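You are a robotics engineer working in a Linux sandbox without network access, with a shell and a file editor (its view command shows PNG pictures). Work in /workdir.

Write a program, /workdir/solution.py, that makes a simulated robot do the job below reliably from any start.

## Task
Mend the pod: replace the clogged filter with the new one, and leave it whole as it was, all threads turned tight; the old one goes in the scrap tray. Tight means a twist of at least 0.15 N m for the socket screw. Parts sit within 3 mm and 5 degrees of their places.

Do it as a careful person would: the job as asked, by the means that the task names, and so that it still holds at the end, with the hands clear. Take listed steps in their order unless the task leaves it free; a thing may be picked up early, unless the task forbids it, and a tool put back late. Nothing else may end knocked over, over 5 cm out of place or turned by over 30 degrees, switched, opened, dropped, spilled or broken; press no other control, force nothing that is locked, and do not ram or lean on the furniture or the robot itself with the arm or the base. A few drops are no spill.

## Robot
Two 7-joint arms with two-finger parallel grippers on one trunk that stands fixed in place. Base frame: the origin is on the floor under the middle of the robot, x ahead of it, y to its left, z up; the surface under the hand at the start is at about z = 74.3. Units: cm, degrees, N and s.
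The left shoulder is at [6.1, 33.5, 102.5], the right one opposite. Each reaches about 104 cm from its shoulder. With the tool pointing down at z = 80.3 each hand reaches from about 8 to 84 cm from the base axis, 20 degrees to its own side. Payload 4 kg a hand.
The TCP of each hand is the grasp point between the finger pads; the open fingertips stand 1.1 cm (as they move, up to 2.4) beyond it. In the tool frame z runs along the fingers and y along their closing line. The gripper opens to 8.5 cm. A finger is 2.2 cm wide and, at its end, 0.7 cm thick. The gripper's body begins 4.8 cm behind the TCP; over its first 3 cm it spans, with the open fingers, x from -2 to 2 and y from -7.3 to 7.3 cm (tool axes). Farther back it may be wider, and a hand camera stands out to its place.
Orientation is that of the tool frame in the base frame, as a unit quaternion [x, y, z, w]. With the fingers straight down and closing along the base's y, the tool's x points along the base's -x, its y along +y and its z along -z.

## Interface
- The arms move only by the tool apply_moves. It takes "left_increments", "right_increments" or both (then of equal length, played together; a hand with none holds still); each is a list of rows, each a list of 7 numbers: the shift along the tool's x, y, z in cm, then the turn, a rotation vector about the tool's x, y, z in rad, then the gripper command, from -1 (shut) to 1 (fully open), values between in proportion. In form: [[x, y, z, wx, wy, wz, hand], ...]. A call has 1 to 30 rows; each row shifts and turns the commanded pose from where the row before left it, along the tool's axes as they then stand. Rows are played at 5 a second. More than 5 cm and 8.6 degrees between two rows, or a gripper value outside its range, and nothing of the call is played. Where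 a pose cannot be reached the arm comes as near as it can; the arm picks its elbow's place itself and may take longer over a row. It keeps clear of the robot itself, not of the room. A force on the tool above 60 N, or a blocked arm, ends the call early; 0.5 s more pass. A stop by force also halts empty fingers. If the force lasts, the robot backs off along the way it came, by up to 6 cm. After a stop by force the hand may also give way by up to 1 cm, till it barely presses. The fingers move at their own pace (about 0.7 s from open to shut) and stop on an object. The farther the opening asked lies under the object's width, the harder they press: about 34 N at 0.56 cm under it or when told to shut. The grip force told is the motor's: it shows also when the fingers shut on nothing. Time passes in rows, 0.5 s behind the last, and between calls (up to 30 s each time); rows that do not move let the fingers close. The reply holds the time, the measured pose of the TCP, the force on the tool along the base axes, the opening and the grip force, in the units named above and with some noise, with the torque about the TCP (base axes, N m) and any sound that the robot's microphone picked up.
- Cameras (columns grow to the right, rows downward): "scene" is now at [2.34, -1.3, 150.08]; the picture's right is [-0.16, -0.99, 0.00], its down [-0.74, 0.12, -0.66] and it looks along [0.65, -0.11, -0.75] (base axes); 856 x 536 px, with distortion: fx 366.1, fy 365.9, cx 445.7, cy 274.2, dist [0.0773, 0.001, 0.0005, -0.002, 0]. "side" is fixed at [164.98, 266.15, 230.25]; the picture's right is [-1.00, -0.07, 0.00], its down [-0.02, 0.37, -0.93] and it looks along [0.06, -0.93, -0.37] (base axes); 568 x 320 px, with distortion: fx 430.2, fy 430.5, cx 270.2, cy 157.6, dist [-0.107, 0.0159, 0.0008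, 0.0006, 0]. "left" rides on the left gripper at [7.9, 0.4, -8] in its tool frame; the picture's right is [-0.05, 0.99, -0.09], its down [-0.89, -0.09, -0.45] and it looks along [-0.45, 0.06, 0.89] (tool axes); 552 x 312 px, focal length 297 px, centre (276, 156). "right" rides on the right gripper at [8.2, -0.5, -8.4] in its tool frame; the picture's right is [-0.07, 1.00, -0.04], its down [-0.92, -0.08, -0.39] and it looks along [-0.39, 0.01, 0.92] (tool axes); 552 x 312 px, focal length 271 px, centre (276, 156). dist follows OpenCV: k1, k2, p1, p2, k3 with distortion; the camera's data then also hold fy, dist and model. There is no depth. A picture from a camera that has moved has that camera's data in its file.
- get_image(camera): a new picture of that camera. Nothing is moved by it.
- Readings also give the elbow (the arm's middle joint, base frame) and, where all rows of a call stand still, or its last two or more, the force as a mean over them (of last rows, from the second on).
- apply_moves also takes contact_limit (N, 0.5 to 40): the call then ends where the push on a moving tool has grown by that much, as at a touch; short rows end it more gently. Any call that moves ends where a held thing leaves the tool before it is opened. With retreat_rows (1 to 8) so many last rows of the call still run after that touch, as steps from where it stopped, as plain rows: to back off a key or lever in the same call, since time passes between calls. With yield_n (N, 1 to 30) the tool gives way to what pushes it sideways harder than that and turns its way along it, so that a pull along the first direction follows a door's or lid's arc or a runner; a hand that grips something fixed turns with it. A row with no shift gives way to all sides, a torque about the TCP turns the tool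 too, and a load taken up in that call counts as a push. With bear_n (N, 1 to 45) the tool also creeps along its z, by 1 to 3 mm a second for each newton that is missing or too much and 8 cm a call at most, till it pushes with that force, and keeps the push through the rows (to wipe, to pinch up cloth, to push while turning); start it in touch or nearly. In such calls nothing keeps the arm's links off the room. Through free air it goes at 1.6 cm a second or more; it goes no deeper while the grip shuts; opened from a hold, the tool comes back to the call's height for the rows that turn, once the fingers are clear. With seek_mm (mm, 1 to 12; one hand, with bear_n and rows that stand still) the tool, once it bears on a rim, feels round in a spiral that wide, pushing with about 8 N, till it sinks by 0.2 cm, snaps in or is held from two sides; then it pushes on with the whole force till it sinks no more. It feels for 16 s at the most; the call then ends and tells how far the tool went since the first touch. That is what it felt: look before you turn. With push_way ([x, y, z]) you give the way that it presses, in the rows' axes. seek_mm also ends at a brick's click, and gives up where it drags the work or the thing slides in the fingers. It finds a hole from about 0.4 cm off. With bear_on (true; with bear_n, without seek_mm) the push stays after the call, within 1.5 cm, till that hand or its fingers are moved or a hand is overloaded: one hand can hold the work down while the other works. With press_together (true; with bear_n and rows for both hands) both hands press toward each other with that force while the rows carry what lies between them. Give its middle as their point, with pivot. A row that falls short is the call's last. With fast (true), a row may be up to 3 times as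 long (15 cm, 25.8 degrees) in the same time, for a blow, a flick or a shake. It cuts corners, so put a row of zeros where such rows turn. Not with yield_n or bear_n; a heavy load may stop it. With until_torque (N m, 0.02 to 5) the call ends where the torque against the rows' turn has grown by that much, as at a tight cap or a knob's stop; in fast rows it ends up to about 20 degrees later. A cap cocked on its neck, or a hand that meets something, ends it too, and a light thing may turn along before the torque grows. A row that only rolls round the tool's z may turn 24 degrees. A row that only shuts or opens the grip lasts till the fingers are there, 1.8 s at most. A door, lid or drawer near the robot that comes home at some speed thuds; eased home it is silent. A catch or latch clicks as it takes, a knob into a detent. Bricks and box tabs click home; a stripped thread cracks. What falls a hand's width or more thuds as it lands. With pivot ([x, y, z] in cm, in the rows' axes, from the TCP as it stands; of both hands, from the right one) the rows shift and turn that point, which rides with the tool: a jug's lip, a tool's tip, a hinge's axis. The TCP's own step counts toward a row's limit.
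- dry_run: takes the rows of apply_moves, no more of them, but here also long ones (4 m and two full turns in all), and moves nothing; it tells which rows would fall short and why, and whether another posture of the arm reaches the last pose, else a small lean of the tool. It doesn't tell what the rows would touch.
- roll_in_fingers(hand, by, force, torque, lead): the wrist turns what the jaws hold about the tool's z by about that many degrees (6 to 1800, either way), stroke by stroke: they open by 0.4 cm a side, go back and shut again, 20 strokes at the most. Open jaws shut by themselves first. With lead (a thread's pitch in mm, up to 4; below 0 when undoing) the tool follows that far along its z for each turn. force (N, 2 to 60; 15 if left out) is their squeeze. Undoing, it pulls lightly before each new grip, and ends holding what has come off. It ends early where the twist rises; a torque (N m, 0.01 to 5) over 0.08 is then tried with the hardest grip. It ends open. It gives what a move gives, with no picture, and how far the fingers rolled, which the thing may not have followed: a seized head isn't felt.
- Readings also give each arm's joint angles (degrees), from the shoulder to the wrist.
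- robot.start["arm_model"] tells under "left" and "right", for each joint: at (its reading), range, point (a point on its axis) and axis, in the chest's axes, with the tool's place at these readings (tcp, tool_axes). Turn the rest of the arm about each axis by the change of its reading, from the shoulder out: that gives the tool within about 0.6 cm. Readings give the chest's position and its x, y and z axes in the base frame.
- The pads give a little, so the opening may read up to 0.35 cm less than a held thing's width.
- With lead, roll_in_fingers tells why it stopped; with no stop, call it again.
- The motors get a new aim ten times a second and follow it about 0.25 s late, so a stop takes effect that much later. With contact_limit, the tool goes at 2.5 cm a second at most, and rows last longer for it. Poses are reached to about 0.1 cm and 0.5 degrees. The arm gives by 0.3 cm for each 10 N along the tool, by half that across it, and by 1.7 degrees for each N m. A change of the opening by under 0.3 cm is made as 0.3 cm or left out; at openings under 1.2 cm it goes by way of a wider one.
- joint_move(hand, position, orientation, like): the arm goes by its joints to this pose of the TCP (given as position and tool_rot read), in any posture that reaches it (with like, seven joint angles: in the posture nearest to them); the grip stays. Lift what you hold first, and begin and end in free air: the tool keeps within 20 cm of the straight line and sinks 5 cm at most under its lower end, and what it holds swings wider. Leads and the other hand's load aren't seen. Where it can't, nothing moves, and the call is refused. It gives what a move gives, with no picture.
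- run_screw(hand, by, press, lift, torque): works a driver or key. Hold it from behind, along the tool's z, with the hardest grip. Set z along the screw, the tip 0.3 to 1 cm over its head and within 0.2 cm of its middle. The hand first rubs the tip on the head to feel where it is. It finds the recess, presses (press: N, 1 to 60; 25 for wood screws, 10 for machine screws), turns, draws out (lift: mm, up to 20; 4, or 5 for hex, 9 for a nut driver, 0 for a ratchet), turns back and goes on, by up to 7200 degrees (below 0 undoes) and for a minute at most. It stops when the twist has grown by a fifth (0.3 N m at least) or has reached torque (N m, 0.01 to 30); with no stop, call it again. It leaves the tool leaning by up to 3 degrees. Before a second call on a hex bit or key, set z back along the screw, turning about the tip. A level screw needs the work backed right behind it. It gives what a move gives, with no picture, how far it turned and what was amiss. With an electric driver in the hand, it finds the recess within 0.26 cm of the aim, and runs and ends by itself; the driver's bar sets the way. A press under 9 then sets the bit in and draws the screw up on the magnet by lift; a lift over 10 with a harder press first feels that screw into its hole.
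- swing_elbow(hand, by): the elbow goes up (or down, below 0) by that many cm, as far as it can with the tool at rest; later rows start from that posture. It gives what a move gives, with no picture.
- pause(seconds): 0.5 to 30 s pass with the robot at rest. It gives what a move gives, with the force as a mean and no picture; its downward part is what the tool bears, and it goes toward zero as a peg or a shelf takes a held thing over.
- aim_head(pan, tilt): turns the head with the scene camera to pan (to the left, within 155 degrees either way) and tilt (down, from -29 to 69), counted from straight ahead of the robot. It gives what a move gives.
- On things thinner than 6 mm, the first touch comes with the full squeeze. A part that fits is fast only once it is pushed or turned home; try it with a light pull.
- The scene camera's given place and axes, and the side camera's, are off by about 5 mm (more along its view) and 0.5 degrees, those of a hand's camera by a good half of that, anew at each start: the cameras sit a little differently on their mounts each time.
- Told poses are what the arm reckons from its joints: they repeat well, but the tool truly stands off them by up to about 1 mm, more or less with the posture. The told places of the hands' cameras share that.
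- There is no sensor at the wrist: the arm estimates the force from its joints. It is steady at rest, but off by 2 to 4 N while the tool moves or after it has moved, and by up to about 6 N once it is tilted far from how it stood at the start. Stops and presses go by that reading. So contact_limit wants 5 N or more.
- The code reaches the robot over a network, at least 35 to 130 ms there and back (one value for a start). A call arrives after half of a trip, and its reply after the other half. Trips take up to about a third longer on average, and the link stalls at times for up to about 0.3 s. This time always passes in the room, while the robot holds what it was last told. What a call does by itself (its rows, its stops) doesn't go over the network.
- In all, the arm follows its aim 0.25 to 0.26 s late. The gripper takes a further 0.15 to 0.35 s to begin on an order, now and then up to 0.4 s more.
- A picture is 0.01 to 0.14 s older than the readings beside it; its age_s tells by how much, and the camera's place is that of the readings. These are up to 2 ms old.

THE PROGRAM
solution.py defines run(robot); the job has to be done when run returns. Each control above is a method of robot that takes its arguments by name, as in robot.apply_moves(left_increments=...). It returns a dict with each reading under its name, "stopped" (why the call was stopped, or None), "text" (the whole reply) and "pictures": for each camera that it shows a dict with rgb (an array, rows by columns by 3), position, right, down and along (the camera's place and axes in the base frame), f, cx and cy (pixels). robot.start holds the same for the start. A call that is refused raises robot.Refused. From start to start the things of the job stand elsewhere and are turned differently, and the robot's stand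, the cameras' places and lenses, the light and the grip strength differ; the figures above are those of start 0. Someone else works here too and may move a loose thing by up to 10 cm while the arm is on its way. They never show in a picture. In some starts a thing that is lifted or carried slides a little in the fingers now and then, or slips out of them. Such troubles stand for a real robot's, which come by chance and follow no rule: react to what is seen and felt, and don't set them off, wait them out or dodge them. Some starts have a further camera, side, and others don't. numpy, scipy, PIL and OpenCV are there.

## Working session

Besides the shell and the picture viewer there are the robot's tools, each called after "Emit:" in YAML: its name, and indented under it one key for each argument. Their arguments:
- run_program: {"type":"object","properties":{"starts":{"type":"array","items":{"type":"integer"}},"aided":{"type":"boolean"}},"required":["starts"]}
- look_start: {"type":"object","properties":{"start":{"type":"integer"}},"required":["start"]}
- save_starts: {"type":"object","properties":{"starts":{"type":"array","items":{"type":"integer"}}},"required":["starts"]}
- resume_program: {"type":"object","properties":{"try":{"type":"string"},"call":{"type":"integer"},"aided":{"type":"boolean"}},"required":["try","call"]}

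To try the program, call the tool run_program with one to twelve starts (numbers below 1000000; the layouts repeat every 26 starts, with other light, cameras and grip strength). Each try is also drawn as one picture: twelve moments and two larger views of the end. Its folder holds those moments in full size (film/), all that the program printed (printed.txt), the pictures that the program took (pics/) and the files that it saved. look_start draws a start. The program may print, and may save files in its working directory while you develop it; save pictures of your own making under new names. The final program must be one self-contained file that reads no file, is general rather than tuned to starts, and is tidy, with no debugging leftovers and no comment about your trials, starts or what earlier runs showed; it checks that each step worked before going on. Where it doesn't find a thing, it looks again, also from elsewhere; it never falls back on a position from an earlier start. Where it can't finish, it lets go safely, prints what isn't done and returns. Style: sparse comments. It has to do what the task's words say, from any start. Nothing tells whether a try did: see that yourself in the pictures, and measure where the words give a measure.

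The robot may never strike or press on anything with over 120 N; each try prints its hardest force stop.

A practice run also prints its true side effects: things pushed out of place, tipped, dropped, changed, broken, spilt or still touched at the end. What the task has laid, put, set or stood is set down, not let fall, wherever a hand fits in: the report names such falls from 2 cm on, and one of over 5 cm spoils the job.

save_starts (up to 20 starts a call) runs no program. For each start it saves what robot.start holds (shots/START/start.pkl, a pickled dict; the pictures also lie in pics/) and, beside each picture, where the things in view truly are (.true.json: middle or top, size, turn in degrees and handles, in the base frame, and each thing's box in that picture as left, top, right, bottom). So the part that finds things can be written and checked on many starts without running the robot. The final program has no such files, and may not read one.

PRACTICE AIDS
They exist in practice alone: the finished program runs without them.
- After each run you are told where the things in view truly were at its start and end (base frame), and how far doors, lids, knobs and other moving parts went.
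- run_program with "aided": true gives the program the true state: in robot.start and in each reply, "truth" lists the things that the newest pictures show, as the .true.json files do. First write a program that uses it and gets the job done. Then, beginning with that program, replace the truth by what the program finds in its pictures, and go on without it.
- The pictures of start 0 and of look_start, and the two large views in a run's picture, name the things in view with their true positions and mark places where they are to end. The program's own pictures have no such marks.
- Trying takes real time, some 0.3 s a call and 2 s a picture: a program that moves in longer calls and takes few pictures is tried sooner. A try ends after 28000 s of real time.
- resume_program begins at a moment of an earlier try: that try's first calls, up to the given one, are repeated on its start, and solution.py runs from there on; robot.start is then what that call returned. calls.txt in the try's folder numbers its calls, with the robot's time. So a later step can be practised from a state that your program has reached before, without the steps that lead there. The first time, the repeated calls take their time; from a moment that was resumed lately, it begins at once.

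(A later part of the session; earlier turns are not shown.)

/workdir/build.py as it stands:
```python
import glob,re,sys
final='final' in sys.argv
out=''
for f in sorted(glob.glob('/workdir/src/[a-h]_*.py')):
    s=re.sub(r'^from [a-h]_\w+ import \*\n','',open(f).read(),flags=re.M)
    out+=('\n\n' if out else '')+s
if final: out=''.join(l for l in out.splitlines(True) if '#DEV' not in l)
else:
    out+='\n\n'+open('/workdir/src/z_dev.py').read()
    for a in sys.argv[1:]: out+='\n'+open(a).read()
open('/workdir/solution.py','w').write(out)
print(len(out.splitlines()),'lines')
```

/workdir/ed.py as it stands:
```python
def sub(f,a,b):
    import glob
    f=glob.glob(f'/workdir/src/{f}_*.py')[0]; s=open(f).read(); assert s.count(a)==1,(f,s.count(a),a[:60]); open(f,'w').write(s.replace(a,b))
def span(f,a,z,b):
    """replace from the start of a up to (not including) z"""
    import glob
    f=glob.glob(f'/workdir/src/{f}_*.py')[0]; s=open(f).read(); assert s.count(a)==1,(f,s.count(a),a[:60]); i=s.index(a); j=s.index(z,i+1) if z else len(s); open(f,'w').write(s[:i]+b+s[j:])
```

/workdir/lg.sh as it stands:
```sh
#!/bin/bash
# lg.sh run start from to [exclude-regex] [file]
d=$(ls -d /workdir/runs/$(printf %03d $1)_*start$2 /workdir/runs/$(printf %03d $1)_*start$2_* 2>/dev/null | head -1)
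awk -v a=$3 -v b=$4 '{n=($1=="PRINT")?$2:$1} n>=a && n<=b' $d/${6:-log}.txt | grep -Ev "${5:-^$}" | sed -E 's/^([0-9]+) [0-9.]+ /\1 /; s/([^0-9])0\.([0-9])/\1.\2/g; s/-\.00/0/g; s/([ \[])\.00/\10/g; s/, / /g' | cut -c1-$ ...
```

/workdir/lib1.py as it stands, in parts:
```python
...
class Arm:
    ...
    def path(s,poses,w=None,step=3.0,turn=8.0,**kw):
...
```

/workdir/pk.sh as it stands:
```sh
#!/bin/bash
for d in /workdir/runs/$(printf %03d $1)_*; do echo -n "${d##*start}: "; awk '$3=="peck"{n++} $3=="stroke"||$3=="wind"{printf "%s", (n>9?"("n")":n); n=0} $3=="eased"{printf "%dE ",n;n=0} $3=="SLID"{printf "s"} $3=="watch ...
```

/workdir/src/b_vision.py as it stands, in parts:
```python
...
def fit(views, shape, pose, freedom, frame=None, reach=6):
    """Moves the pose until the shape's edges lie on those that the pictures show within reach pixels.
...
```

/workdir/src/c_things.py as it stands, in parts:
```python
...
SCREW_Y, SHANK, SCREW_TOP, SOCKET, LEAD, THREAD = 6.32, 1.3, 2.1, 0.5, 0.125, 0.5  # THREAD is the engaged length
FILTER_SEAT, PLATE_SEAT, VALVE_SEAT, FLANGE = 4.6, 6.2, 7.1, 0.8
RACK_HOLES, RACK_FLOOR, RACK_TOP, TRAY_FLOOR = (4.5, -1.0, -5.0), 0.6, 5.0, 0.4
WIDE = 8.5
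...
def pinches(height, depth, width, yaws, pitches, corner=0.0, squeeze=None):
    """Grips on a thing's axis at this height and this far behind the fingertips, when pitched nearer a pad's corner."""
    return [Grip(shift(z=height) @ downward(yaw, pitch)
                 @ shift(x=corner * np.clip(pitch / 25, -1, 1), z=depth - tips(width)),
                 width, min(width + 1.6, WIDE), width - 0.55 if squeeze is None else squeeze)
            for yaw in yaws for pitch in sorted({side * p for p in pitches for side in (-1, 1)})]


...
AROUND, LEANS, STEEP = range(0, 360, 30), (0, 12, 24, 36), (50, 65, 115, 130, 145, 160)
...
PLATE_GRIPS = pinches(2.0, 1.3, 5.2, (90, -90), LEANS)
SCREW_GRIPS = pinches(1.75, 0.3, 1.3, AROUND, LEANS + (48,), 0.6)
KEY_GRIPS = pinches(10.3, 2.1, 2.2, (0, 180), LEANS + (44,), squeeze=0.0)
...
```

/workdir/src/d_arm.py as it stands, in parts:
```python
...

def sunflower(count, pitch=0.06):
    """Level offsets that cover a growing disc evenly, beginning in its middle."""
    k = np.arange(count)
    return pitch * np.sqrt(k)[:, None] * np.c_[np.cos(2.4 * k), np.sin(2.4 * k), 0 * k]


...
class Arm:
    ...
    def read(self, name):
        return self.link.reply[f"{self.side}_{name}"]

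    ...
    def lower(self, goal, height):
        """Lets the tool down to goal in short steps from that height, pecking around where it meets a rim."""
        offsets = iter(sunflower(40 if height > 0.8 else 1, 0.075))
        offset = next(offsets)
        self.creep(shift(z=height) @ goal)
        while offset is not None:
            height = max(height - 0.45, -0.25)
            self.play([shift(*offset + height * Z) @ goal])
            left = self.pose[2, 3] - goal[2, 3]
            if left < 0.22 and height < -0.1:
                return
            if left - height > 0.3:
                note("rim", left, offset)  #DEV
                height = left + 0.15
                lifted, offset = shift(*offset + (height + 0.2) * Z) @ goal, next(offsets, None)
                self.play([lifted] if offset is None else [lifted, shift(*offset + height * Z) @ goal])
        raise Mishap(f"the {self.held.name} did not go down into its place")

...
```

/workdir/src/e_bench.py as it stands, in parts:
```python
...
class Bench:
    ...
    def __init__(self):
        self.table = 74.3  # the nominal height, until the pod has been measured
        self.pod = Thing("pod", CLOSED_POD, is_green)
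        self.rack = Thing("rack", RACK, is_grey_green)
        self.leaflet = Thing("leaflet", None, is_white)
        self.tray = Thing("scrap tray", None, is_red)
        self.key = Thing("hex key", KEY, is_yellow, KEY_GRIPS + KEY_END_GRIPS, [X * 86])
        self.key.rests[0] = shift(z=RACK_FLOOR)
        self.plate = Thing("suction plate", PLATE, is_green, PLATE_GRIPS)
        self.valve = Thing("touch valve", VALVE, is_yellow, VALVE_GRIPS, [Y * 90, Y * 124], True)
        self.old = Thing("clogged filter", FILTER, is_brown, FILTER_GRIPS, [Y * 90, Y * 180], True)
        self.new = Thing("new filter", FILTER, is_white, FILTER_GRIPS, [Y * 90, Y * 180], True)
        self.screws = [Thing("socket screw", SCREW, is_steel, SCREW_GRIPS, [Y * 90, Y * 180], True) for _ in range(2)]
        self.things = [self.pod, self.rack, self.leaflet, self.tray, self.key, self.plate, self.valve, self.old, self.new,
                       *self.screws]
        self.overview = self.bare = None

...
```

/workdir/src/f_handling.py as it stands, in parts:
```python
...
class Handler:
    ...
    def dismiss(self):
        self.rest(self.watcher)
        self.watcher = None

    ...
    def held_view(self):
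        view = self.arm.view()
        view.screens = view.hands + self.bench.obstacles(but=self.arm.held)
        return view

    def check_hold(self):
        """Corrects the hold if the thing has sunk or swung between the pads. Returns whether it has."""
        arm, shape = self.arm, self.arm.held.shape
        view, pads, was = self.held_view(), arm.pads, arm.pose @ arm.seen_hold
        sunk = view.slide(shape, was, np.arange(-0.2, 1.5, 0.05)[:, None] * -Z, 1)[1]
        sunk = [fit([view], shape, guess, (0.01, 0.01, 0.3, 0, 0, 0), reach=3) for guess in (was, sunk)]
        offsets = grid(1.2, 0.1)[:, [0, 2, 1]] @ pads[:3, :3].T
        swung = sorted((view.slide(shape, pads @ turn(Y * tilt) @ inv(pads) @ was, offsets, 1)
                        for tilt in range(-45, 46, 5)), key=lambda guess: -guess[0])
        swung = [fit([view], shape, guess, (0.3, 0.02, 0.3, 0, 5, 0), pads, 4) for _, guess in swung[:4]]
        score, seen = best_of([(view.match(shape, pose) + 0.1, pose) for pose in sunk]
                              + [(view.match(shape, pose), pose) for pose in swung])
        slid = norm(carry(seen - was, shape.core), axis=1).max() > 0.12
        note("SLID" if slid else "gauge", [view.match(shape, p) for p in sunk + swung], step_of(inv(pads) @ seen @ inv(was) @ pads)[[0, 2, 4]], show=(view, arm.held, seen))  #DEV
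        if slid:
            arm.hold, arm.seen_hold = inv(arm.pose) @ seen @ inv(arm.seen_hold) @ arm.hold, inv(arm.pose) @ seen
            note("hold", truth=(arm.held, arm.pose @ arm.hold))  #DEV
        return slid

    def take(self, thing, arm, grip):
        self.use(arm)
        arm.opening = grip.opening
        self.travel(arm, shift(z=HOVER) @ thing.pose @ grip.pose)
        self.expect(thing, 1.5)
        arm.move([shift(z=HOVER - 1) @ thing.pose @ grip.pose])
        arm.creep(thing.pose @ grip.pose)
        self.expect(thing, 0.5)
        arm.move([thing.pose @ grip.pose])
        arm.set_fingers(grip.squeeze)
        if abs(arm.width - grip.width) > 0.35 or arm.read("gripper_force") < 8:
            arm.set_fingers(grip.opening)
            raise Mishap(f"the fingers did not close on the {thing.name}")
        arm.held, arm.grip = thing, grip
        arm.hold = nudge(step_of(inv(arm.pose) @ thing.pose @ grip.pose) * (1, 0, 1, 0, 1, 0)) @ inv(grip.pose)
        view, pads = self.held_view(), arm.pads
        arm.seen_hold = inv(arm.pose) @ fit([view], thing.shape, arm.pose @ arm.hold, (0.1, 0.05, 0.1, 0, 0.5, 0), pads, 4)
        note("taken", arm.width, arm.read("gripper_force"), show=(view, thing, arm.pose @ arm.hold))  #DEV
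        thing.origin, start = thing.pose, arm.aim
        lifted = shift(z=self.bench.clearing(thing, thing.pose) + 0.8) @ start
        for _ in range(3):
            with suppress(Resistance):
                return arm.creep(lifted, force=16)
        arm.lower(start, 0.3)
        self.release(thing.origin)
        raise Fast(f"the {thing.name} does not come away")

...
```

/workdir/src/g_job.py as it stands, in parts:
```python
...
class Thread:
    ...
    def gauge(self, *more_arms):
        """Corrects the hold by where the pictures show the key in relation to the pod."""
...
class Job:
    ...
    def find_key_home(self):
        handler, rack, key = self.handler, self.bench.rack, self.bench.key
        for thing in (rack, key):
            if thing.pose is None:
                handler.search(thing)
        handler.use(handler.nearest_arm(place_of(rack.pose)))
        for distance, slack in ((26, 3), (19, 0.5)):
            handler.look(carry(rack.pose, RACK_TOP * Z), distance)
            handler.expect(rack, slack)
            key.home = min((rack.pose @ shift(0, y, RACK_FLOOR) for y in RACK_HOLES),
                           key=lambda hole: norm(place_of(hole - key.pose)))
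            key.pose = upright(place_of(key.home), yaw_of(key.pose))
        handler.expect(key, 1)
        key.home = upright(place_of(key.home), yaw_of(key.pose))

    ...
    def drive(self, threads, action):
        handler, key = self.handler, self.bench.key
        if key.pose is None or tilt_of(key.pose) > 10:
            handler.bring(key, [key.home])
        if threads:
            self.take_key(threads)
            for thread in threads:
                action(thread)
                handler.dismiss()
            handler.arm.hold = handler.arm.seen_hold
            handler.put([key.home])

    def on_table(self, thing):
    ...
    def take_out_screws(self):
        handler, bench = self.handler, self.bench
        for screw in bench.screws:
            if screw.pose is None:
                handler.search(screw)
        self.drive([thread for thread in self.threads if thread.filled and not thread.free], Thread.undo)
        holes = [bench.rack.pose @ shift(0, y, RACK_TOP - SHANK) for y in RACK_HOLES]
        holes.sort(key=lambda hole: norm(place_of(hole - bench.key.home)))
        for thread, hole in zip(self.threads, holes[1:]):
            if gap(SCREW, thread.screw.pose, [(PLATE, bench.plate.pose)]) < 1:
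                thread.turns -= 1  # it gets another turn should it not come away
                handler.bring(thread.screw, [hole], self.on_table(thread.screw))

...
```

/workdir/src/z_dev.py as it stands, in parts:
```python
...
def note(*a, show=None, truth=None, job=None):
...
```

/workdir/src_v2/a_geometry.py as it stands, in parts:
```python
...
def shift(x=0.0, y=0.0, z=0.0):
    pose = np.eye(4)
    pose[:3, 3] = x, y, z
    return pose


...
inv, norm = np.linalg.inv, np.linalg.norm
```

```bash
cd /workdir && ./pk.sh 27; ls runs | tail -5; grep -n -E "SLID|hold|put hex|taken" runs/027_*start10/log.txt | cut -c1-220 | head -20; grep -n -E "SLID|hold|put |taken" runs/027_*start4/log.txt | cut -c1-200 | head -50
```

```text
10:  K40:[!35]  K40:[!64] r K41:[!96] srrrrrrrrrrrrrrrrrrrrrrrrrrrrrrr K41:[!208] r K41:[!240]  K41:[!269] srrrrrrrrrrrrrrrrr[!335] [!337] 
14:  K96:[!35]  K96:[!64]  K96:[!93]  K97:[!122] r K96:[!154] rrrr K96:[!193] [!212] [!214] 
4:  K32: w2111112 w1111111s S18:rrrrrrrrr S17:srrrrrrrrrrrrrrrrrrrrrrrrrrrrrrrrrrrrrrrr[!325]  P19: V18: F19: F20:[!416]  V18: P19: S18:rrrrrr S16: K33: w1111111E  w151111E s[!820] [!821] 
025_start9
026_start9
027_start10
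027_start14
027_start4
20:33 66.1 taken 2.20 40.30 ERR [-0.10 0.04 -0.03] yaw -8.6/-8.0 tilt 0.1/0 #13
23:50 88.7 put hex key [0.03 0.06 -0.00]
28:62 99.1 taken 2.20 40.40 ERR [-0.00 -0.02 -0.03] yaw -8.7/-9.0 tilt 0.1/0 #18
32:82 124.3 put hex key [0.02 0.00 0.03]
37:94 135.1 taken 2.20 41.50 ERR [-0.03 -0.05 -0.03] yaw -8.5/-9.0 tilt 0.3/0 #23
39:99 146.9 SLID [0.74 0.74 0.75 0.73 0.73 0.71] [-0.18 0.41 0.00] ERR [-0.30 0.11 0.12] yaw -8.3/-8.0 tilt 0.1/3 #24
40:99 146.9 hold ERR [-0.30 0.11 0.05] yaw -8.3/-8.0 tilt 0.1/3
73:194 235.9 put hex key [-0.42 0.00 0.06]
78:206 246.7 taken 2.20 41.20 ERR [-0.12 0.04 -0.03] yaw -8.3/-8.0 tilt 1.3/1 #29
82:226 272.1 put hex key [0.01 0.08 -0.01]
87:238 282.7 taken 2.20 41.10 ERR [-0.08 0.06 -0.03] yaw -8.5/-9.0 tilt 0.4/0 #34
90:255 305.5 put hex key [-0.01 -0.06 0.03]
95:267 316.2 taken 2.20 41.20 ERR [-0.09 0.04 -0.03] yaw -8.4/-8.0 tilt 0.4/0 #39
97:272 328.7 SLID [0.75 0.75 0.74 0.76 0.74 0.74] [-0.10 0.21 0.00] ERR [-0.17 0.08 0.17] yaw -8.6/-8.0 tilt 0.4/2 #40
98:272 328.7 hold ERR [-0.18 0.08 0.09] yaw -8.6/-8.0 tilt 0.2/2
117:331 383.3 put hex key [-0.16 -0.02 0.07]
20:33 63.8 taken 2.20 32.80 ERR [0.00 -0.00 -0.06] yaw 7.3/7.0 tilt 0.5/0 #13
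91:141 318.8 SLID [0.60 0.59 0.71 0.60 0.71 0.62] [-0.05 -0.20 -2.87] ERR [0.00 0.02 -0.01] yaw 7.6/8.0 tilt 2.8/3 #32
92:141 318.8 hold ERR [0.00 0.02 -0.01] yaw 7.6/8.0 tilt 2.8/3
94:155 330.4 put hex key [-0.02 -0.07 0.15]
99:167 342.6 taken 1.30 18.30 ERR [-0.04 0.06 -0.01] yaw 7.0/240.0 tilt 0.1/0 #37
110:202 372.9 put socket screw [-0.15 0.11 0.22]
115:214 384.6 taken 1.20 17.70 ERR [-0.01 0.13 -0.11] yaw 7.2/218.0 tilt 0.0/4 #42
116:217 389.8 SLID [0.64 0.64 0.64 0.64 0.59 0.63] [-0.00 0.15 0.00] ERR [-0.07 -0.04 -0.19] yaw 97.3/-52.0 tilt 0.3/0 #43
117:217 389.8 hold ERR [-0.07 -0.06 -0.18] yaw 97.3/-52.0 tilt 0.3/0
161:331 487.6 put socket screw [-0.00 -0.01 -0.02]
167:343 500.4 taken 5.20 19.00 ERR [0.04 0.05 -0.11] yaw 7.4/7.0 tilt 0.0/0 #49
169:349 508.8 put suction plate [0.06 0.05 -0.00]
175:361 521.8 taken 2.30 18.80 ERR [-0.01 0.05 -0.06] yaw 7.3/7.0 tilt 0.1/1 #54
177:367 528.5 put touch valve [0.07 -0.02 0.03]
179:371 531.8 STEP put the clogged filter in the scrap tray
184:382 553.8 taken 3.00 19.30 ERR [0.09 -0.00 -0.06] yaw 7.5/9.0 tilt 0.1/0 #59
186:388 561.9 put clogged filter [0.10 0.03 -0.03]
192:401 582.5 taken 3.00 20.00 ERR [-0.06 -0.00 -0.06] yaw -0.0/189.0 tilt 0.0/0 #64
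194:410 591.4 put new filter [0.01 0.02 -0.02]
205:425 607.0 taken 2.30 18.60 ERR [-0.08 -0.02 -0.06] yaw 0.5/2.0 tilt 0.2/0 #72
207:432 613.9 put touch valve [0.03 -0.02 -0.05]
213:444 626.4 taken 5.20 19.10 ERR [0.03 -0.05 -0.11] yaw 7.0/7.0 tilt 0.0/0 #77
215:458 639.4 put suction plate [-0.02 -0.04 0.01]
217:462 642.6 STEP put in the first screw
221:470 651.6 taken 1.30 18.50 ERR [-0.07 0.43 -0.51] yaw 7.4/239.0 tilt 0.0/1 #82
229:495 674.1 put socket screw [-0.04 0.20 -0.20]
231:499 677.5 STEP put in the second screw
235:507 686.7 taken 1.10 16.00 ERR [-0.02 0.02 -0.11] yaw 97.3/-53.0 tilt 0.1/1 #87
237:514 695.2 put socket screw [-0.06 0.02 0.02]
239:518 698.5 STEP tighten the screws and put the key back
243:526 707.5 taken 2.20 33.40 ERR [0.00 -0.00 -0.06] yaw 7.3/7.0 tilt 0.4/0 #92
316:802 1043.6 SLID [0.28 0.67 0.68 0.68 0.60 0.59] [0.00 0.88 0.00] ERR [0.03 0.03 -0.10] yaw 7.5/8.0 tilt 0.3/1 #112
317:802 1043.6 hold ERR [0.03 0.03 -0.10] yaw 7.5/8.0 tilt 0.3/1
319:816 1054.8 put hex key [0.07 0.05 -0.03]
```

```bash
cd /workdir && cat > /tmp/e1.py <<'EOF'
import sys; sys.path.insert(0,'/workdir')
from ed import *
sub('c', "RACK_HOLES, RACK_FLOOR, RACK_TOP, TRAY_FLOOR = (4.5, -1.0, -5.0), 0.6, 5.0, 0.4", "RACK_HOLES, KEY_FLOOR, SCREW_FLOOR, RACK_TOP, TRAY_FLOOR = (4.5, -1.0, -5.0), 0.6, 4.1, 5.0, 0.4")
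sub('c', "pinches(1.75, 0.3, 1.3, AROUND", "pinches(1.7, 0.45, 1.3, AROUND")
sub('e', "shift(z=RACK_FLOOR)", "shift(z=KEY_FLOOR)")
sub('g', "shift(0, y, RACK_FLOOR)", "shift(0, y, KEY_FLOOR)")
sub('g', "shift(0, y, RACK_TOP - SHANK)", "shift(0, y, SCREW_FLOOR)")
sub('d', '''def sunflower(count, pitch=0.06):
    """Level offsets that cover a growing disc evenly, beginning in its middle."""
    k = np.arange(count)
    return pitch * np.sqrt(k)[:, None] * np.c_[np.cos(2.4 * k), np.sin(2.4 * k), 0 * k]
''', '''def sunflower(count, pitch=0.06):
    """Level offsets that cover a growing disc evenly, beginning in its middle."""
    k = np.arange(count)
    return pitch * np.sqrt(k)[:, None] * np.c_[np.cos(2.4 * k), np.sin(2.4 * k), 0 * k]
''')
sub('d', '''        offsets = iter(sunflower(40 if height > 0.8 else 1, 0.075))
''', '''        likely = sorted(sunflower(200, 0.075), key=lambda offset: np.hypot(norm(offset), 2 * offset @ goal[:3, 1]))
        offsets = iter(likely[:45 if height > 0.8 else 1])
''')
sub('f', '''        view, pads = self.held_view(), arm.pads
        arm.seen_hold = inv(arm.pose) @ fit([view], thing.shape, arm.pose @ arm.hold, (0.1, 0.05, 0.1, 0, 0.5, 0), pads, 4)
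        note("taken", arm.width, arm.read("gripper_force"), show=(view, thing, arm.pose @ arm.hold))  #DEV
''', '''        self.note_hold()
        note("taken", arm.width, arm.read("gripper_force"), truth=(thing, arm.pose @ arm.hold))  #DEV
''')
sub('f', '''    def check_hold(self):
''', '''    def note_hold(self):
        arm, freedom = self.arm, (0.1, 0.05, 0.1, 0, 0.5, 0)
        arm.seen_hold = inv(arm.pose) @ fit([self.held_view()], arm.held.shape, arm.pose @ arm.hold, freedom, arm.pads, 4)

    def check_hold(self):
''')
sub('g', '''                action(thread)
                handler.dismiss()
            handler.arm.hold = handler.arm.seen_hold
''', '''                action(thread)
                thread.gauge(handler.arm)
                handler.note_hold()
                handler.dismiss()
''')
EOF
python3 /tmp/e1.py && grep -l RACK_FLOOR t*.py | xargs sed -i 's/RACK_FLOOR/KEY_FLOOR/g'; python3 build.py && python3 -c "import solution"
```

```text
1522 linessed: no input files
```

Emit:
run_program:
  starts: [0,1,2,3,5,6,7,8,9,10,11,14]
  aided: true

```text
start 0: the program ran to its end; ended at 680 s after 508 calls; force stops 0; side effects: none; picture: runs/028_start0/film.png
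truly, at the start (base frame, cm): new filter middle [67.8, -27.1, 75.8], turned -43.0 degrees; suction plate middle [69.9, -2.7, 82.1], turned -100.0 degrees; socket screw middle [71.0, 3.5, 81.0], turned -100.0 degrees; socket screw middle [68.8, -8.9, 81.0], turned -100.0 degrees; scrap tray top [58.6, -19.1, 74.7], turned 148.0 degrees; scrap tray middle [58.6, -19.1, 75.7], turned 148.0 degrees; tee handle hex key middle [74.6, 27.4, 80.6], turned -100.0 degrees
truly, at the end (base frame, cm): new filter middle [67.8, -27.1, 75.8], turned -43.0 degrees; suction plate middle [69.9, -2.7, 82.1], turned -100.0 degrees; socket screw middle [71.0, 3.5, 81.5], turned 118.0 degrees; socket screw middle [68.8, -8.9, 81.5], turned 20.0 degrees; scrap tray top [58.6, -19.1, 74.7], turned 148.0 degrees
Trying again: the key has shifted in the fingers.
Trying again: no hand can take the hex key where it is.
Trying again: no hand can take the hex key where it is.
Trying again: no hand can take the hex key where it is.
Trying again: no hand can take the hex key where it is.
Trying again: no hand can take the hex key where it is.
Stopped: no hand can take the hex key where it is. Not done: take out the screws; take off the suction plate; take off the touch valve; put the clogged filter in the scrap tray; fit the new filter; fit the touch valve; fit the suction plate; put in the first screw; put in the second screw; tighten the screws and put the key back.
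t 679.6 calls 508 cpu 18

start 1: the program ran to its end; ended at 367 s after 235 calls; force stops 0; side effects: none; picture: runs/028_start1/film.png
truly, at the start (base frame, cm): new filter middle [59.8, 8.7, 75.5], turned -35.0 degrees; suction plate middle [67.3, 20.3, 81.9], turned -82.0 degrees; socket screw middle [66.4, 26.5, 80.8], turned -82.0 degrees; socket screw middle [68.2, 14.0, 80.8], turned -82.0 degrees; scrap tray top [65.8, -14.7, 74.4], turned -69.0 degrees; tee handle hex key middle [62.6, 50.4, 80.3], turned -82.0 degrees; scrap tray middle [65.8, -14.7, 75.6], turned -69.0 degrees
truly, at the end (base frame, cm): new filter middle [59.8, 8.7, 75.5], turned -35.0 degrees; suction plate middle [67.3, 20.3, 81.9], turned -82.0 degrees; socket screw middle [66.4, 26.5, 80.8], turned -82.0 degrees; socket screw middle [68.2, 14.0, 80.8], turned -82.0 degrees; scrap tray top [65.8, -14.7, 74.4], turned -69.0 degrees; tee handle hex key middle [62.6, 50.4, 80.3], turned -82.0 degrees
Trying again: the right arm was stopped on its way.
Trying again: the right arm was stopped on its way.
Trying again: the right arm was stopped on its way.
Trying again: the right arm was stopped on its way.
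Trying again: the right arm was stopped on its way.
Trying again: the right arm was stopped on its way.
Stopped: the right arm was stopped on its way. Not done: take out the screws; take off the suction plate; take off the touch valve; put the clogged filter in the scrap tray; fit the new filter; fit the touch valve; fit the suction plate; put in the first screw; put in the second screw; tighten the screws and put the key back.
t 366.5 calls 235 cpu 10

start 2: the program ran to its end; ended at 542 s after 327 calls; force stops 0; side effects: pod screw2 was turned back after it was tightened; picture: runs/028_start2/film.png
truly, at the start (base frame, cm): new filter middle [79.1, -7.3, 76.2], turned 169.0 degrees; suction plate middle [68.0, 16.4, 82.5], turned -75.0 degrees; socket screw middle [66.4, 22.5, 81.4], turned -75.0 degrees; socket screw middle [69.6, 10.3, 81.4], turned -75.0 degrees; scrap tray top [68.5, -17.6, 75.1], turned -71.0 degrees; tee handle hex key middle [59.8, 45.8, 81.0], turned -75.0 degrees; scrap tray middle [68.5, -17.6, 76.2], turned -71.0 degrees
truly, at the end (base frame, cm): new filter middle [79.1, -7.3, 76.2], turned 169.0 degrees; touch valve middle [68.0, 16.4, 83.1], turned -75.0 degrees; suction plate middle [68.0, 16.4, 82.5], turned -75.0 degrees; socket screw middle [66.4, 22.5, 81.9], turned 21.0 degrees; socket screw middle [69.6, 10.3, 81.5], turned 129.0 degrees; scrap tray top [68.5, -17.6, 75.1], turned -71.0 degrees; tee handle hex key middle [55.1, -2.9, 75.8], turned 7.0 degrees; scrap tray middle [68.5, -17.6, 76.2], turned -71.0 degrees; vacuum pod leaflet middle [88.9, 30.9, 88.3], turned -76.0 degrees
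Trying again: the right arm was stopped on its way.
Trying again: the right arm was stopped on its way.
Trying again: the right arm was stopped on its way.
Trying again: the right arm was stopped on its way.
Trying again: the right arm was stopped on its way.
Trying again: the key has shifted in the fingers.
Stopped: the key has shifted in the fingers. Not done: take out the screws; take off the suction plate; take off the touch valve; put the clogged filter in the scrap tray; fit the new filter; fit the touch valve; fit the suction plate; put in the first screw; put in the second screw; tighten the screws and put the key back.
t 541.9 calls 327 cpu 17

start 3: the program ran to its end; ended at 363 s after 223 calls; force stops 0; side effects: none; picture: runs/028_start3/film.png
truly, at the start (base frame, cm): new filter middle [69.1, -10.5, 75.7], turned -29.0 degrees; suction plate middle [66.4, 15.2, 82.1], turned -82.0 degrees; socket screw middle [65.6, 21.4, 81.0], turned -82.0 degrees; socket screw middle [67.2, 8.9, 81.0], turned -82.0 degrees; scrap tray top [56.5, -6.4, 74.6], turned -88.0 degrees; tee handle hex key middle [61.9, 45.3, 80.5], turned -82.0 degrees; scrap tray middle [56.5, -6.4, 75.7], turned -88.0 degrees
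truly, at the end (base frame, cm): new filter middle [69.1, -10.5, 75.7], turned -29.0 degrees; suction plate middle [66.4, 15.2, 82.1], turned -82.0 degrees; socket screw middle [65.6, 21.4, 81.0], turned -82.0 degrees; socket screw middle [67.2, 8.9, 81.0], turned -82.0 degrees; scrap tray top [56.5, -6.4, 74.6], turned -88.0 degrees; tee handle hex key middle [61.9, 45.4, 80.5], turned -82.0 degrees
Trying again: the right arm was stopped on its way.
Trying again: the right arm was stopped on its way.
Trying again: the right arm was stopped on its way.
Trying again: the right arm was stopped on its way.
Trying again: the right arm was stopped on its way.
Trying again: the right arm was stopped on its way.
Stopped: the right arm was stopped on its way. Not done: take out the screws; take off the suction plate; take off the touch valve; put the clogged filter in the scrap tray; fit the new filter; fit the touch valve; fit the suction plate; put in the first screw; put in the second screw; tighten the screws and put the key back.
t 363.3 calls 223 cpu 12

start 5: the program ran to its end; ended at 1498 s after 1180 calls; force stops 0; side effects: none; picture: runs/028_start5/film.png
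truly, at the start (base frame, cm): new filter middle [71.4, 29.8, 75.8], turned -138.0 degrees; suction plate middle [70.9, 13.7, 82.1], turned -80.0 degrees; socket screw middle [69.7, 19.9, 81.0], turned -80.0 degrees; socket screw middle [72.0, 7.5, 81.0], turned -80.0 degrees; scrap tray top [73.8, -19.4, 74.7], turned -95.0 degrees; tee handle hex key middle [65.0, 43.6, 80.6], turned -80.0 degrees; scrap tray middle [73.8, -19.4, 75.8], turned -95.0 degrees
truly, at the end (base frame, cm): new filter middle [71.4, 29.8, 75.8], turned -138.0 degrees; suction plate middle [70.9, 13.7, 82.1], turned -80.0 degrees; socket screw middle [69.7, 19.9, 81.5], turned 100.0 degrees; socket screw middle [72.0, 7.5, 81.5], turned -55.0 degrees; scrap tray top [73.8, -19.4, 74.7], turned -95.0 degrees; tee handle hex key middle [64.9, 43.7, 80.6], turned -80.0 degrees
Trying again: the key has shifted in the fingers.
Trying again: the hex key did not go down into its place.
Trying again: the key does not go into the socket.
Trying again: the key does not go into the socket.
Trying again: the key does not go into the socket.
Trying again: the key does not show in the fingers.
Stopped: the key does not show in the fingers. Not done: take out the screws; take off the suction plate; take off the touch valve; put the clogged filter in the scrap tray; fit the new filter; fit the touch valve; fit the suction plate; put in the first screw; put in the second screw; tighten the screws and put the key back.
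t 1497.5 calls 1180 cpu 39

start 6: the program ran to its end; ended at 547 s after 415 calls; force stops 0; side effects: pod screw1 was turned back after it was tightened; picture: runs/028_start6/film.png
truly, at the start (base frame, cm): new filter middle [56.8, -0.8, 74.6], turned -176.0 degrees; suction plate middle [68.1, 23.9, 81.0], turned -87.0 degrees; socket screw middle [67.8, 30.2, 79.9], turned -87.0 degrees; socket screw middle [68.5, 17.6, 79.9], turned -87.0 degrees; scrap tray top [73.4, 2.1, 73.5], turned -81.0 degrees; tee handle hex key middle [65.9, 54.3, 79.4], turned -87.0 degrees
truly, at the end (base frame, cm): new filter middle [56.8, -0.8, 74.6], turned -176.0 degrees; suction plate middle [68.1, 23.9, 81.0], turned -87.0 degrees; socket screw middle [67.8, 30.2, 80.4], turned -93.0 degrees; socket screw middle [68.5, 17.6, 79.9], turned -87.0 degrees; scrap tray top [73.4, 2.1, 73.5], turned -81.0 degrees; tee handle hex key middle [69.2, 54.3, 77.7], turned -74.0 degrees
Trying again: the key does not go into the socket.
Trying again: the hex key is not where it should be.
Stopped: the hex key is nowhere to be seen. Not done: take out the screws; take off the suction plate; take off the touch valve; put the clogged filter in the scrap tray; fit the new filter; fit the touch valve; fit the suction plate; put in the first screw; put in the second screw; tighten the screws and put the key back.
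t 547.1 calls 415 cpu 18

start 7: the program ran to its end; ended at 340 s after 215 calls; force stops 0; side effects: none; picture: runs/028_start7/film.png
truly, at the start (base frame, cm): new filter middle [71.7, 27.9, 75.1], turned 160.0 degrees; suction plate middle [66.9, 15.1, 81.4], turned -80.0 degrees; socket screw middle [65.8, 21.3, 80.3], turned -80.0 degrees; socket screw middle [68.0, 8.9, 80.3], turned -80.0 degrees; scrap tray top [69.9, -20.4, 74.0], turned -106.0 degrees; tee handle hex key middle [61.1, 45.1, 79.9], turned -80.0 degrees; scrap tray middle [69.9, -20.4, 75.1], turned -106.0 degrees
truly, at the end (base frame, cm): new filter middle [71.7, 27.9, 75.1], turned 160.0 degrees; suction plate middle [66.9, 15.1, 81.4], turned -80.0 degrees; socket screw middle [65.8, 21.3, 80.3], turned -80.0 degrees; socket screw middle [68.0, 8.9, 80.3], turned -80.0 degrees; scrap tray top [69.9, -20.4, 74.0], turned -106.0 degrees; tee handle hex key middle [61.1, 45.1, 79.9], turned -79.0 degrees
Trying again: the right arm was stopped on its way.
Trying again: the right arm was stopped on its way.
Trying again: the right arm was stopped on its way.
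Trying again: the right arm was stopped on its way.
Trying again: the right arm was stopped on its way.
Trying again: the right arm was stopped on its way.
Stopped: the right arm was stopped on its way. Not done: take out the screws; take off the suction plate; take off the touch valve; put the clogged filter in the scrap tray; fit the new filter; fit the touch valve; fit the suction plate; put in the first screw; put in the second screw; tighten the screws and put the key back.
t 339.8 calls 215 cpu 12

start 8: the program ran to its end; ended at 348 s after 221 calls; force stops 0; side effects: none; picture: runs/028_start8/film.png
truly, at the start (base frame, cm): new filter middle [53.4, 16.5, 76.0], turned 65.0 degrees; suction plate middle [66.6, 20.6, 82.4], turned -88.0 degrees; socket screw middle [66.4, 26.9, 81.3], turned -88.0 degrees; socket screw middle [66.9, 14.3, 81.3], turned -88.0 degrees; scrap tray top [65.4, -2.0, 75.0], turned 47.0 degrees; tee handle hex key middle [65.1, 51.1, 80.8], turned -88.0 degrees
truly, at the end (base frame, cm): new filter middle [53.4, 16.5, 76.0], turned 65.0 degrees; suction plate middle [66.6, 20.6, 82.4], turned -88.0 degrees; socket screw middle [66.4, 26.9, 81.3], turned -88.0 degrees; socket screw middle [66.9, 14.3, 81.3], turned -88.0 degrees; scrap tray top [65.4, -2.0, 75.0], turned 47.0 degrees; tee handle hex key middle [65.1, 50.9, 80.8], turned -88.0 degrees
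Trying again: the right arm was stopped on its way.
Trying again: the right arm was stopped on its way.
Trying again: the right arm was stopped on its way.
Trying again: the right arm was stopped on its way.
Trying again: the right arm was stopped on its way.
Trying again: the right arm was stopped on its way.
Stopped: the right arm was stopped on its way. Not done: take out the screws; take off the suction plate; take off the touch valve; put the clogged filter in the scrap tray; fit the new filter; fit the touch valve; fit the suction plate; put in the first screw; put in the second screw; tighten the screws and put the key back.
t 348.4 calls 221 cpu 12

start 9: the program ran to its end; ended at 1441 s after 1193 calls; force stops 0; side effects: none; picture: runs/028_start9/film.png
truly, at the start (base frame, cm): new filter middle [75.4, 12.7, 75.4], turned 131.0 degrees; suction plate middle [68.4, -3.3, 81.7], turned -95.0 degrees; socket screw middle [68.9, 3.0, 80.6], turned -95.0 degrees; socket screw middle [67.9, -9.6, 80.6], turned -95.0 degrees; scrap tray top [68.3, -26.5, 74.3], turned -69.0 degrees; tee handle hex key middle [70.4, 27.2, 80.2], turned -95.0 degrees; scrap tray middle [68.3, -26.5, 75.3], turned -69.0 degrees
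truly, at the end (base frame, cm): new filter middle [68.5, -3.3, 80.0], turned 126.0 degrees; touch valve middle [68.5, -3.3, 82.3], turned -94.0 degrees; suction plate middle [68.4, -3.3, 81.7], turned -95.0 degrees; socket screw middle [60.4, 8.3, 74.5], turned 6.0 degrees; socket screw middle [69.7, 17.7, 79.0], turned 9.0 degrees; clogged filter middle [68.4, -26.5, 75.8], turned -69.0 degrees; scrap tray top [68.3, -26.5, 74.3], turned -69.0 degrees
Trying again: the key could not be turned.
Trying again: the hex key did not go down into its place.
Trying again: the hex key is not where it should be.
Trying again: the socket screw cannot be put there as it is held.
Trying again: the socket screw is not where it should be.
Trying again: no hand can take the socket screw where it is.
Trying again: no hand can take the socket screw where it is.
Trying again: no hand can take the socket screw where it is.
Trying again: no hand can take the socket screw where it is.
Stopped: no hand can take the socket screw where it is. Not done: put in the first screw; put in the second screw; tighten the screws and put the key back.
t 1441.4 calls 1193 cpu 38

start 10: the program ran to its end; ended at 634 s after 440 calls; force stops 0; side effects: pod screw2 was turned back after it was tightened; picture: runs/028_start10/film.png
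truly, at the start (base frame, cm): new filter middle [64.3, 1.4, 75.6], turned 146.0 degrees; suction plate middle [70.6, -9.2, 81.9], turned -98.0 degrees; socket screw middle [71.5, -3.0, 80.8], turned -98.0 degrees; socket screw middle [69.6, -15.5, 80.8], turned -98.0 degrees; scrap tray top [58.1, -42.1, 74.5], turned -119.0 degrees; tee handle hex key middle [74.6, 21.0, 80.4], turned -98.0 degrees; scrap tray middle [58.1, -42.1, 75.6], turned -119.0 degrees
truly, at the end (base frame, cm): new filter middle [64.3, 1.4, 75.6], turned 146.0 degrees; suction plate middle [70.6, -9.2, 81.9], turned -98.0 degrees; socket screw middle [71.5, -3.0, 81.3], turned -116.0 degrees; socket screw middle [69.6, -15.5, 80.9], turned -40.0 degrees; scrap tray top [58.1, -42.1, 74.5], turned -119.0 degrees; scrap tray middle [58.1, -42.1, 75.6], turned -119.0 degrees
Trying again: the left arm was stopped on its way.
Trying again: the left arm was stopped on its way.
Trying again: the left arm was stopped on its way.
Trying again: the key cannot be turned as it is held.
Trying again: the left arm was stopped on its way.
Trying again: the left arm was stopped on its way.
Stopped: the left arm was stopped on its way. Not done: take out the screws; take off the suction plate; take off the touch valve; put the clogged filter in the scrap tray; fit the new filter; fit the touch valve; fit the suction plate; put in the first screw; put in the second screw; tighten the screws and put the key back.
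t 634.4 calls 440 cpu 17

start 11: the program ran to its end; ended at 340 s after 215 calls; force stops 0; side effects: none; picture: runs/028_start11/film.png
truly, at the start (base frame, cm): new filter middle [76.3, 19.4, 75.8], turned -56.0 degrees; suction plate middle [70.0, 16.6, 82.2], turned -84.0 degrees; socket screw middle [69.4, 22.9, 81.1], turned -84.0 degrees; socket screw middle [70.6, 10.3, 81.1], turned -84.0 degrees; scrap tray top [67.3, -16.3, 74.7], turned -66.0 degrees; tee handle hex key middle [66.5, 46.9, 80.6], turned -84.0 degrees; scrap tray middle [67.3, -16.3, 75.8], turned -66.0 degrees
truly, at the end (base frame, cm): new filter middle [76.3, 19.4, 75.8], turned -56.0 degrees; suction plate middle [70.0, 16.6, 82.2], turned -84.0 degrees; socket screw middle [69.4, 22.9, 81.1], turned -84.0 degrees; socket screw middle [70.6, 10.3, 81.1], turned -84.0 degrees; scrap tray top [67.3, -16.3, 74.7], turned -66.0 degrees; tee handle hex key middle [66.5, 46.9, 80.6], turned -84.0 degrees
Trying again: the right arm was stopped on its way.
Trying again: the right arm was stopped on its way.
Trying again: the right arm was stopped on its way.
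Trying again: the right arm was stopped on its way.
Trying again: the right arm was stopped on its way.
Trying again: the right arm was stopped on its way.
Stopped: the right arm was stopped on its way. Not done: take out the screws; take off the suction plate; take off the touch valve; put the clogged filter in the scrap tray; fit the new filter; fit the touch valve; fit the suction plate; put in the first screw; put in the second screw; tighten the screws and put the key back.
t 339.8 calls 215 cpu 11

start 14: the program ran to its end; ended at 926 s after 708 calls; force stops 0; side effects: none; picture: runs/028_start14/film.png
truly, at the start (base frame, cm): new filter middle [71.8, 25.8, 75.4], turned -16.0 degrees; suction plate middle [64.2, 23.2, 81.7], turned -81.0 degrees; socket screw middle [63.3, 29.5, 80.6], turned -81.0 degrees; socket screw middle [65.2, 17.0, 80.6], turned -81.0 degrees; scrap tray top [73.4, 0.7, 74.3], turned -122.0 degrees; tee handle hex key middle [59.2, 53.3, 80.2], turned -81.0 degrees
truly, at the end (base frame, cm): new filter middle [71.8, 25.8, 75.4], turned -16.0 degrees; suction plate middle [64.2, 23.2, 81.7], turned -81.0 degrees; socket screw middle [60.1, 48.0, 79.0], turned -1.0 degrees; socket screw middle [65.2, 17.0, 81.1], turned -125.0 degrees; scrap tray top [73.4, 0.7, 74.3], turned -122.0 degrees; tee handle hex key middle [54.0, 55.7, 77.4], turned -64.0 degrees
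Trying again: the right arm was stopped on its way.
Trying again: the left hand met resistance.
Trying again: the key could not be turned.
Trying again: the hex key did not go down into its place.
Stopped: the hex key is nowhere to be seen. Not done: take out the screws; take off the suction plate; take off the touch valve; put the clogged filter in the scrap tray; fit the new filter; fit the touch valve; fit the suction plate; put in the first screw; put in the second screw; tighten the screws and put the key back.
t 926.4 calls 708 cpu 22
```

```bash
cd /workdir && ./pk.sh 28 | cut -c1-260; for s in 1 3 7 10; do W=260 ./lg.sh 28 $s 30 45 | head -5; done
```

```text
0:  K33: w11112111211111 w12115[!359] srrrrrrrrrrrrrrrrrrrrrrrrrrrrrrrrrrrrrrrrrrrrr[!493] [!496] [!499] [!502] [!505] [!506] [!508] 
1:  K57: w[!36]  K57: w[!67]  K58: w[!98]  K58: w[!129]  K57: w[!160] rrrrrrr K58: w[!210] r[!233] [!235] 
10:  K41: w21211[!81] sssrrrrrrrrrr K40: w1121111[!215] ss K40: w1[!261] sr K40: w2[!316] s K40: w[!356] srrrrr K41: w1[!412] ss[!438] [!440] 
11:  K88: w[!36]  K88: w[!67]  K88: w[!98]  K88: w[!129]  K88: w[!160]  K88: w[!191] [!213] [!215] 
14:  K96: w[!36]  K96: w4121111 w1111111 S56:[!230]  K96: w[!274] srrrrrrrrrrrrrrrrrrrrrrrrrrrrrrrrrrrrrrrrrrrrr K96:srrrrrrrrrrrrrrrrrrrrrrrrrrrrrrrrrrrrrrrrrrrrr[!542] rrrrrrrrrrrrrrrrrrrrrrrrrrrrrrrrrrrrrrrrrrrrr[!706] [!708] 
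2:  K95: w[!37]  K95: w[!68]  K95: w[!99] s K96: w[!132]  K95: w[!163] s K96: w16611111 w1[!313] [!324] [!327] 
3:  K39: w[!37]  K40: w[!68] s K39: w[!101]  K39: w[!132] r K40: w[!166] s K40: w[!199] s[!221] [!223] 
5:  K54: w111111111 w159[!181] srrrrrrrrrrrrrrrrrrrrrrrrrrrrrrrrrrrrrrrrrrrrr P53:rrrrrrrrrrrrrrrrrrrrrrrrrrrrrrrrrrrrrrrrrrrrr[!444] ssr K54: w[!659] s K54: w[!871] sr K54: w[!1086]  K54: w[!1153] ss[!1178] [!1180] 
6:  K63: w[!189] srrrrrrrrrrrrrrrrrrrrrrrrrrrrrrrrrrrrrrrrrrrrr K63:ssrrrrrrrr[!374] [!413] [!415] 
7:  K77: w[!36]  K77: w[!67]  K78: w[!98]  K77: w[!129]  K76: w[!160]  K77: w[!191] s[!213] [!215] 
8:  K56: w[!36]  K56: w[!67]  K56: w[!98] srr K56: w[!137]  K56: w[!168]  K56: w[!199] [!219] [!221] 
9:  K39: w11111111112111 w11211111111121111111111121[!351] ssrrrrrrrrrrrrrrrrrrrrrrrrrrrrrrrrrrrrrrrrrrrrr P39:rrrrrrrrrrrrrrrrrrrrrrrrrrrrrrrrrrrrrrrrrrrrr[!623] rrrrrrrrrrrrrrrrrrrrrrrrrrrrrrrrrrrrrrrrrrrrr P40:rrrrrrrrrrrrrrrrrrrrrrrrrrr[!850]  K40: w(10)41
30 follow hex key .82 [0 0 0 0 .02 .06] ERR [.04 0 -.02] yaw 8.1/8.0 tilt .3/0 #12
33 taken 2.10 57.60 ERR [.03 .05 -.02] yaw 7.7/8.0 tilt .3/0
35 watch 11.63 [[-7.63 -55.28 0] 73.20 57.15] [.88 -.41 -.26] [-.77 .64 0]
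36 reply move [right hand out of reach approached as far as the arm can: row 28 (row 28: the arm would meet the other arm; short by 1.5 cm and 3.0 degrees)]
PRINT 36 Trying again: the right arm was stopped on its way.
31 follow hex key .81 [0 0 0 .07 -.13 .01] ERR [.05 -.01 -.05] yaw 7.7/8.0 tilt .4/0 #12
34 taken 2.20 39.80 ERR [.04 -.05 -.05] yaw 7.5/8.0 tilt .4/0
36 watch 11.23 [[-10.34 -50.69 0] 71.90 60.59] [.88 -.41 -.26] [-.77 .64 0]
37 reply move [right hand out of reach approached as far as the arm can: row 27 (row 27: the arm would meet the other arm; short by 2.3 cm and 5.0 degrees)]
PRINT 37 Trying again: the right arm was stopped on its way.
30 follow hex key .83 [0 0 0 .08 -.03 .03] ERR [-.07 .07 .02] yaw 10.9/10.0 tilt .2/0 #12
33 taken 2.20 77.50 ERR [-.07 .10 .02] yaw 11.2/11.0 tilt .3/1
35 watch 11.49 [[-13.95 -52.85 0] 72.53 59.32] [.88 -.41 -.26] [-.77 .64 0]
36 reply move [right hand out of reach approached as far as the arm can: row 26 (row 26: the arm would meet the other arm; short by .4 cm and 1.0 degrees)]
PRINT 36 Trying again: the right arm was stopped on its way.
30 follow hex key .81 [0 0 0 .01 .01 .05] ERR [-.10 .02 -.05] yaw -8.5/-8.0 tilt .2/0 #12
33 taken 2.20 41.00 ERR [-.10 .02 -.05] yaw -8.7/-9.0 tilt .2/0
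35 watch 10.23 [[-1.54 -47.95 0] 48.13 127.97] [.97 0 -.26] [-1.00 0 0]
38 reg .68 [.05 -.10 .07]
38 reg .93 [-.07 -.05 .01]
```

```bash
cd /workdir && W=170 ./lg.sh 28 0 280 372 'reg' | tail -42
```

```text
280 peck 16 66 -.34 [.06 .19] [.04 -.02] [.06 -.02]
283 gauge [.72] [-.03 0 -.03 .19] ERR [.10 -.04 -.02] yaw -73.0/-73.0 tilt .2/0 #59
285 peck 17 66 -.34 [-.18 -.10] [.09 .01] [.13 -.01]
288 gauge [.72] [-.01 0 .01 0] ERR [.10 -.04 .10] yaw -72.8/-73.0 tilt .1/0 #60
290 peck 18 66 -.34 [.21 -.05] [.05 -.05] [.01 -.07]
293 gauge [.70] [0 0 .02 -.05] ERR [.05 -.11 .06] yaw -73.3/-73.0 tilt .4/0 #61
295 peck 19 66 -.39 [-.13 .18] [.11 .03] [.04 -.19]
298 gauge [.73] [.06 0 .01 -.17] ERR [.14 -.08 .03] yaw -72.7/-73.0 tilt .2/0 #62
300 peck 20 66 -.40 [-.03 -.23] [.04 -.02] [.19 0]
303 gauge [.73] [-.06 0 0 .35] ERR [.05 -.05 .03] yaw -72.9/-73.0 tilt .5/0 #63
305 peck 21 66 -.30 [.18 .15] [.03 -.06] [.04 -.10]
308 gauge [.72] [-.04 0 -.01 -.04] ERR [.13 -.03 0] yaw -72.9/-73.0 tilt .4/0 #64
310 peck 22 66 -.44 [-.25 .01] [.03 .02] [.11 -.19]
313 gauge [.74] [.71 0 -.18 -4.11] ERR [.05 -.11 .06] yaw -73.1/-73.0 tilt 3.9/4 #65
315 peck 23 66 -.45 [.18 -.18] [-.04 -.07] [.08 .05]
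318 gauge [.70] [.03 0 -.02 -.06] ERR [.16 -.06 .10] yaw -72.8/-73.0 tilt .2/0 #66
320 peck 24 66 -.45 [-.01 .26] [-.04 .04] [0 -.08]
323 gauge [.70] [-.03 0 .03 .02] ERR [.12 -.06 .06] yaw -73.0/-73.0 tilt .2/0 #67
325 peck 25 66 -.49 [-.17 -.21] [-.01 .03] [.14 -.04]
328 gauge [.72] [.01 0 -.05 .17] ERR [.06 -.09 .03] yaw -72.9/-73.0 tilt .3/0 #68
330 peck 26 66 .05 [.27 .04] [-.06 -.01] [-.02 0]
333 gauge [.68] [-.04 0 .04 .04] ERR [.11 -.08 .10] yaw -73.0/-73.0 tilt .0/0 #69
335 peck 27 66 -.47 [-.23 .16] [.02 .16] [-.02 -.11]
338 gauge [.72] [0 0 .02 -.01] ERR [.16 -.03 .10] yaw -73.1/-73.0 tilt .2/0 #70
340 peck 28 66 -.48 [.06 -.28] [-.03 -.02] [.18 .03]
343 gauge [.70] [-.07 0 .02 .35] ERR [.08 -.07 .06] yaw -73.0/-73.0 tilt .3/1 #71
345 peck 29 66 -.51 [.15 .26] [-.01 .04] [.17 .04]
348 gauge [.69] [0 0 -.03 .18] ERR [.12 .01 .01] yaw -73.4/-73.0 tilt .3/1 #72
350 peck 30 66 -.47 [-.29 -.09] [-.16 .01] [.12 .03]
353 gauge [.72] [-.07 0 .03 .24] ERR [.15 -.08 .06] yaw -72.8/-73.0 tilt .1/0 #73
355 peck 31 66 .08 [.28 -.13] [0 .13] [0 -.14]
359 gauge [.68] [.30 0 -.03 -2.86] ERR [-.04 -.13 .03] yaw -73.4/-73.0 tilt 2.7/3 #74
PRINT 359 Trying again: the key has shifted in the fingers.
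363 SLID [.51 .52 .73 .73 .69 .73] [-.37 -.04 4.61] ERR [.17 -.23 -.05] yaw -10.0/-10.0 tilt .4/1 #75
363 hold ERR [.19 -.24 -.14] yaw -10.0/-10.0 tilt 4.8/1
365 gauge [.75 .75 .75 .75 .68 .69] [.02 -.09 0] ERR [.20 -.17 .04] yaw -9.8/-10.0 tilt 4.2/5 #76
368 rim 4.33 [0 0 0]
371 rim 4.33 [-.06 .05 0]
```

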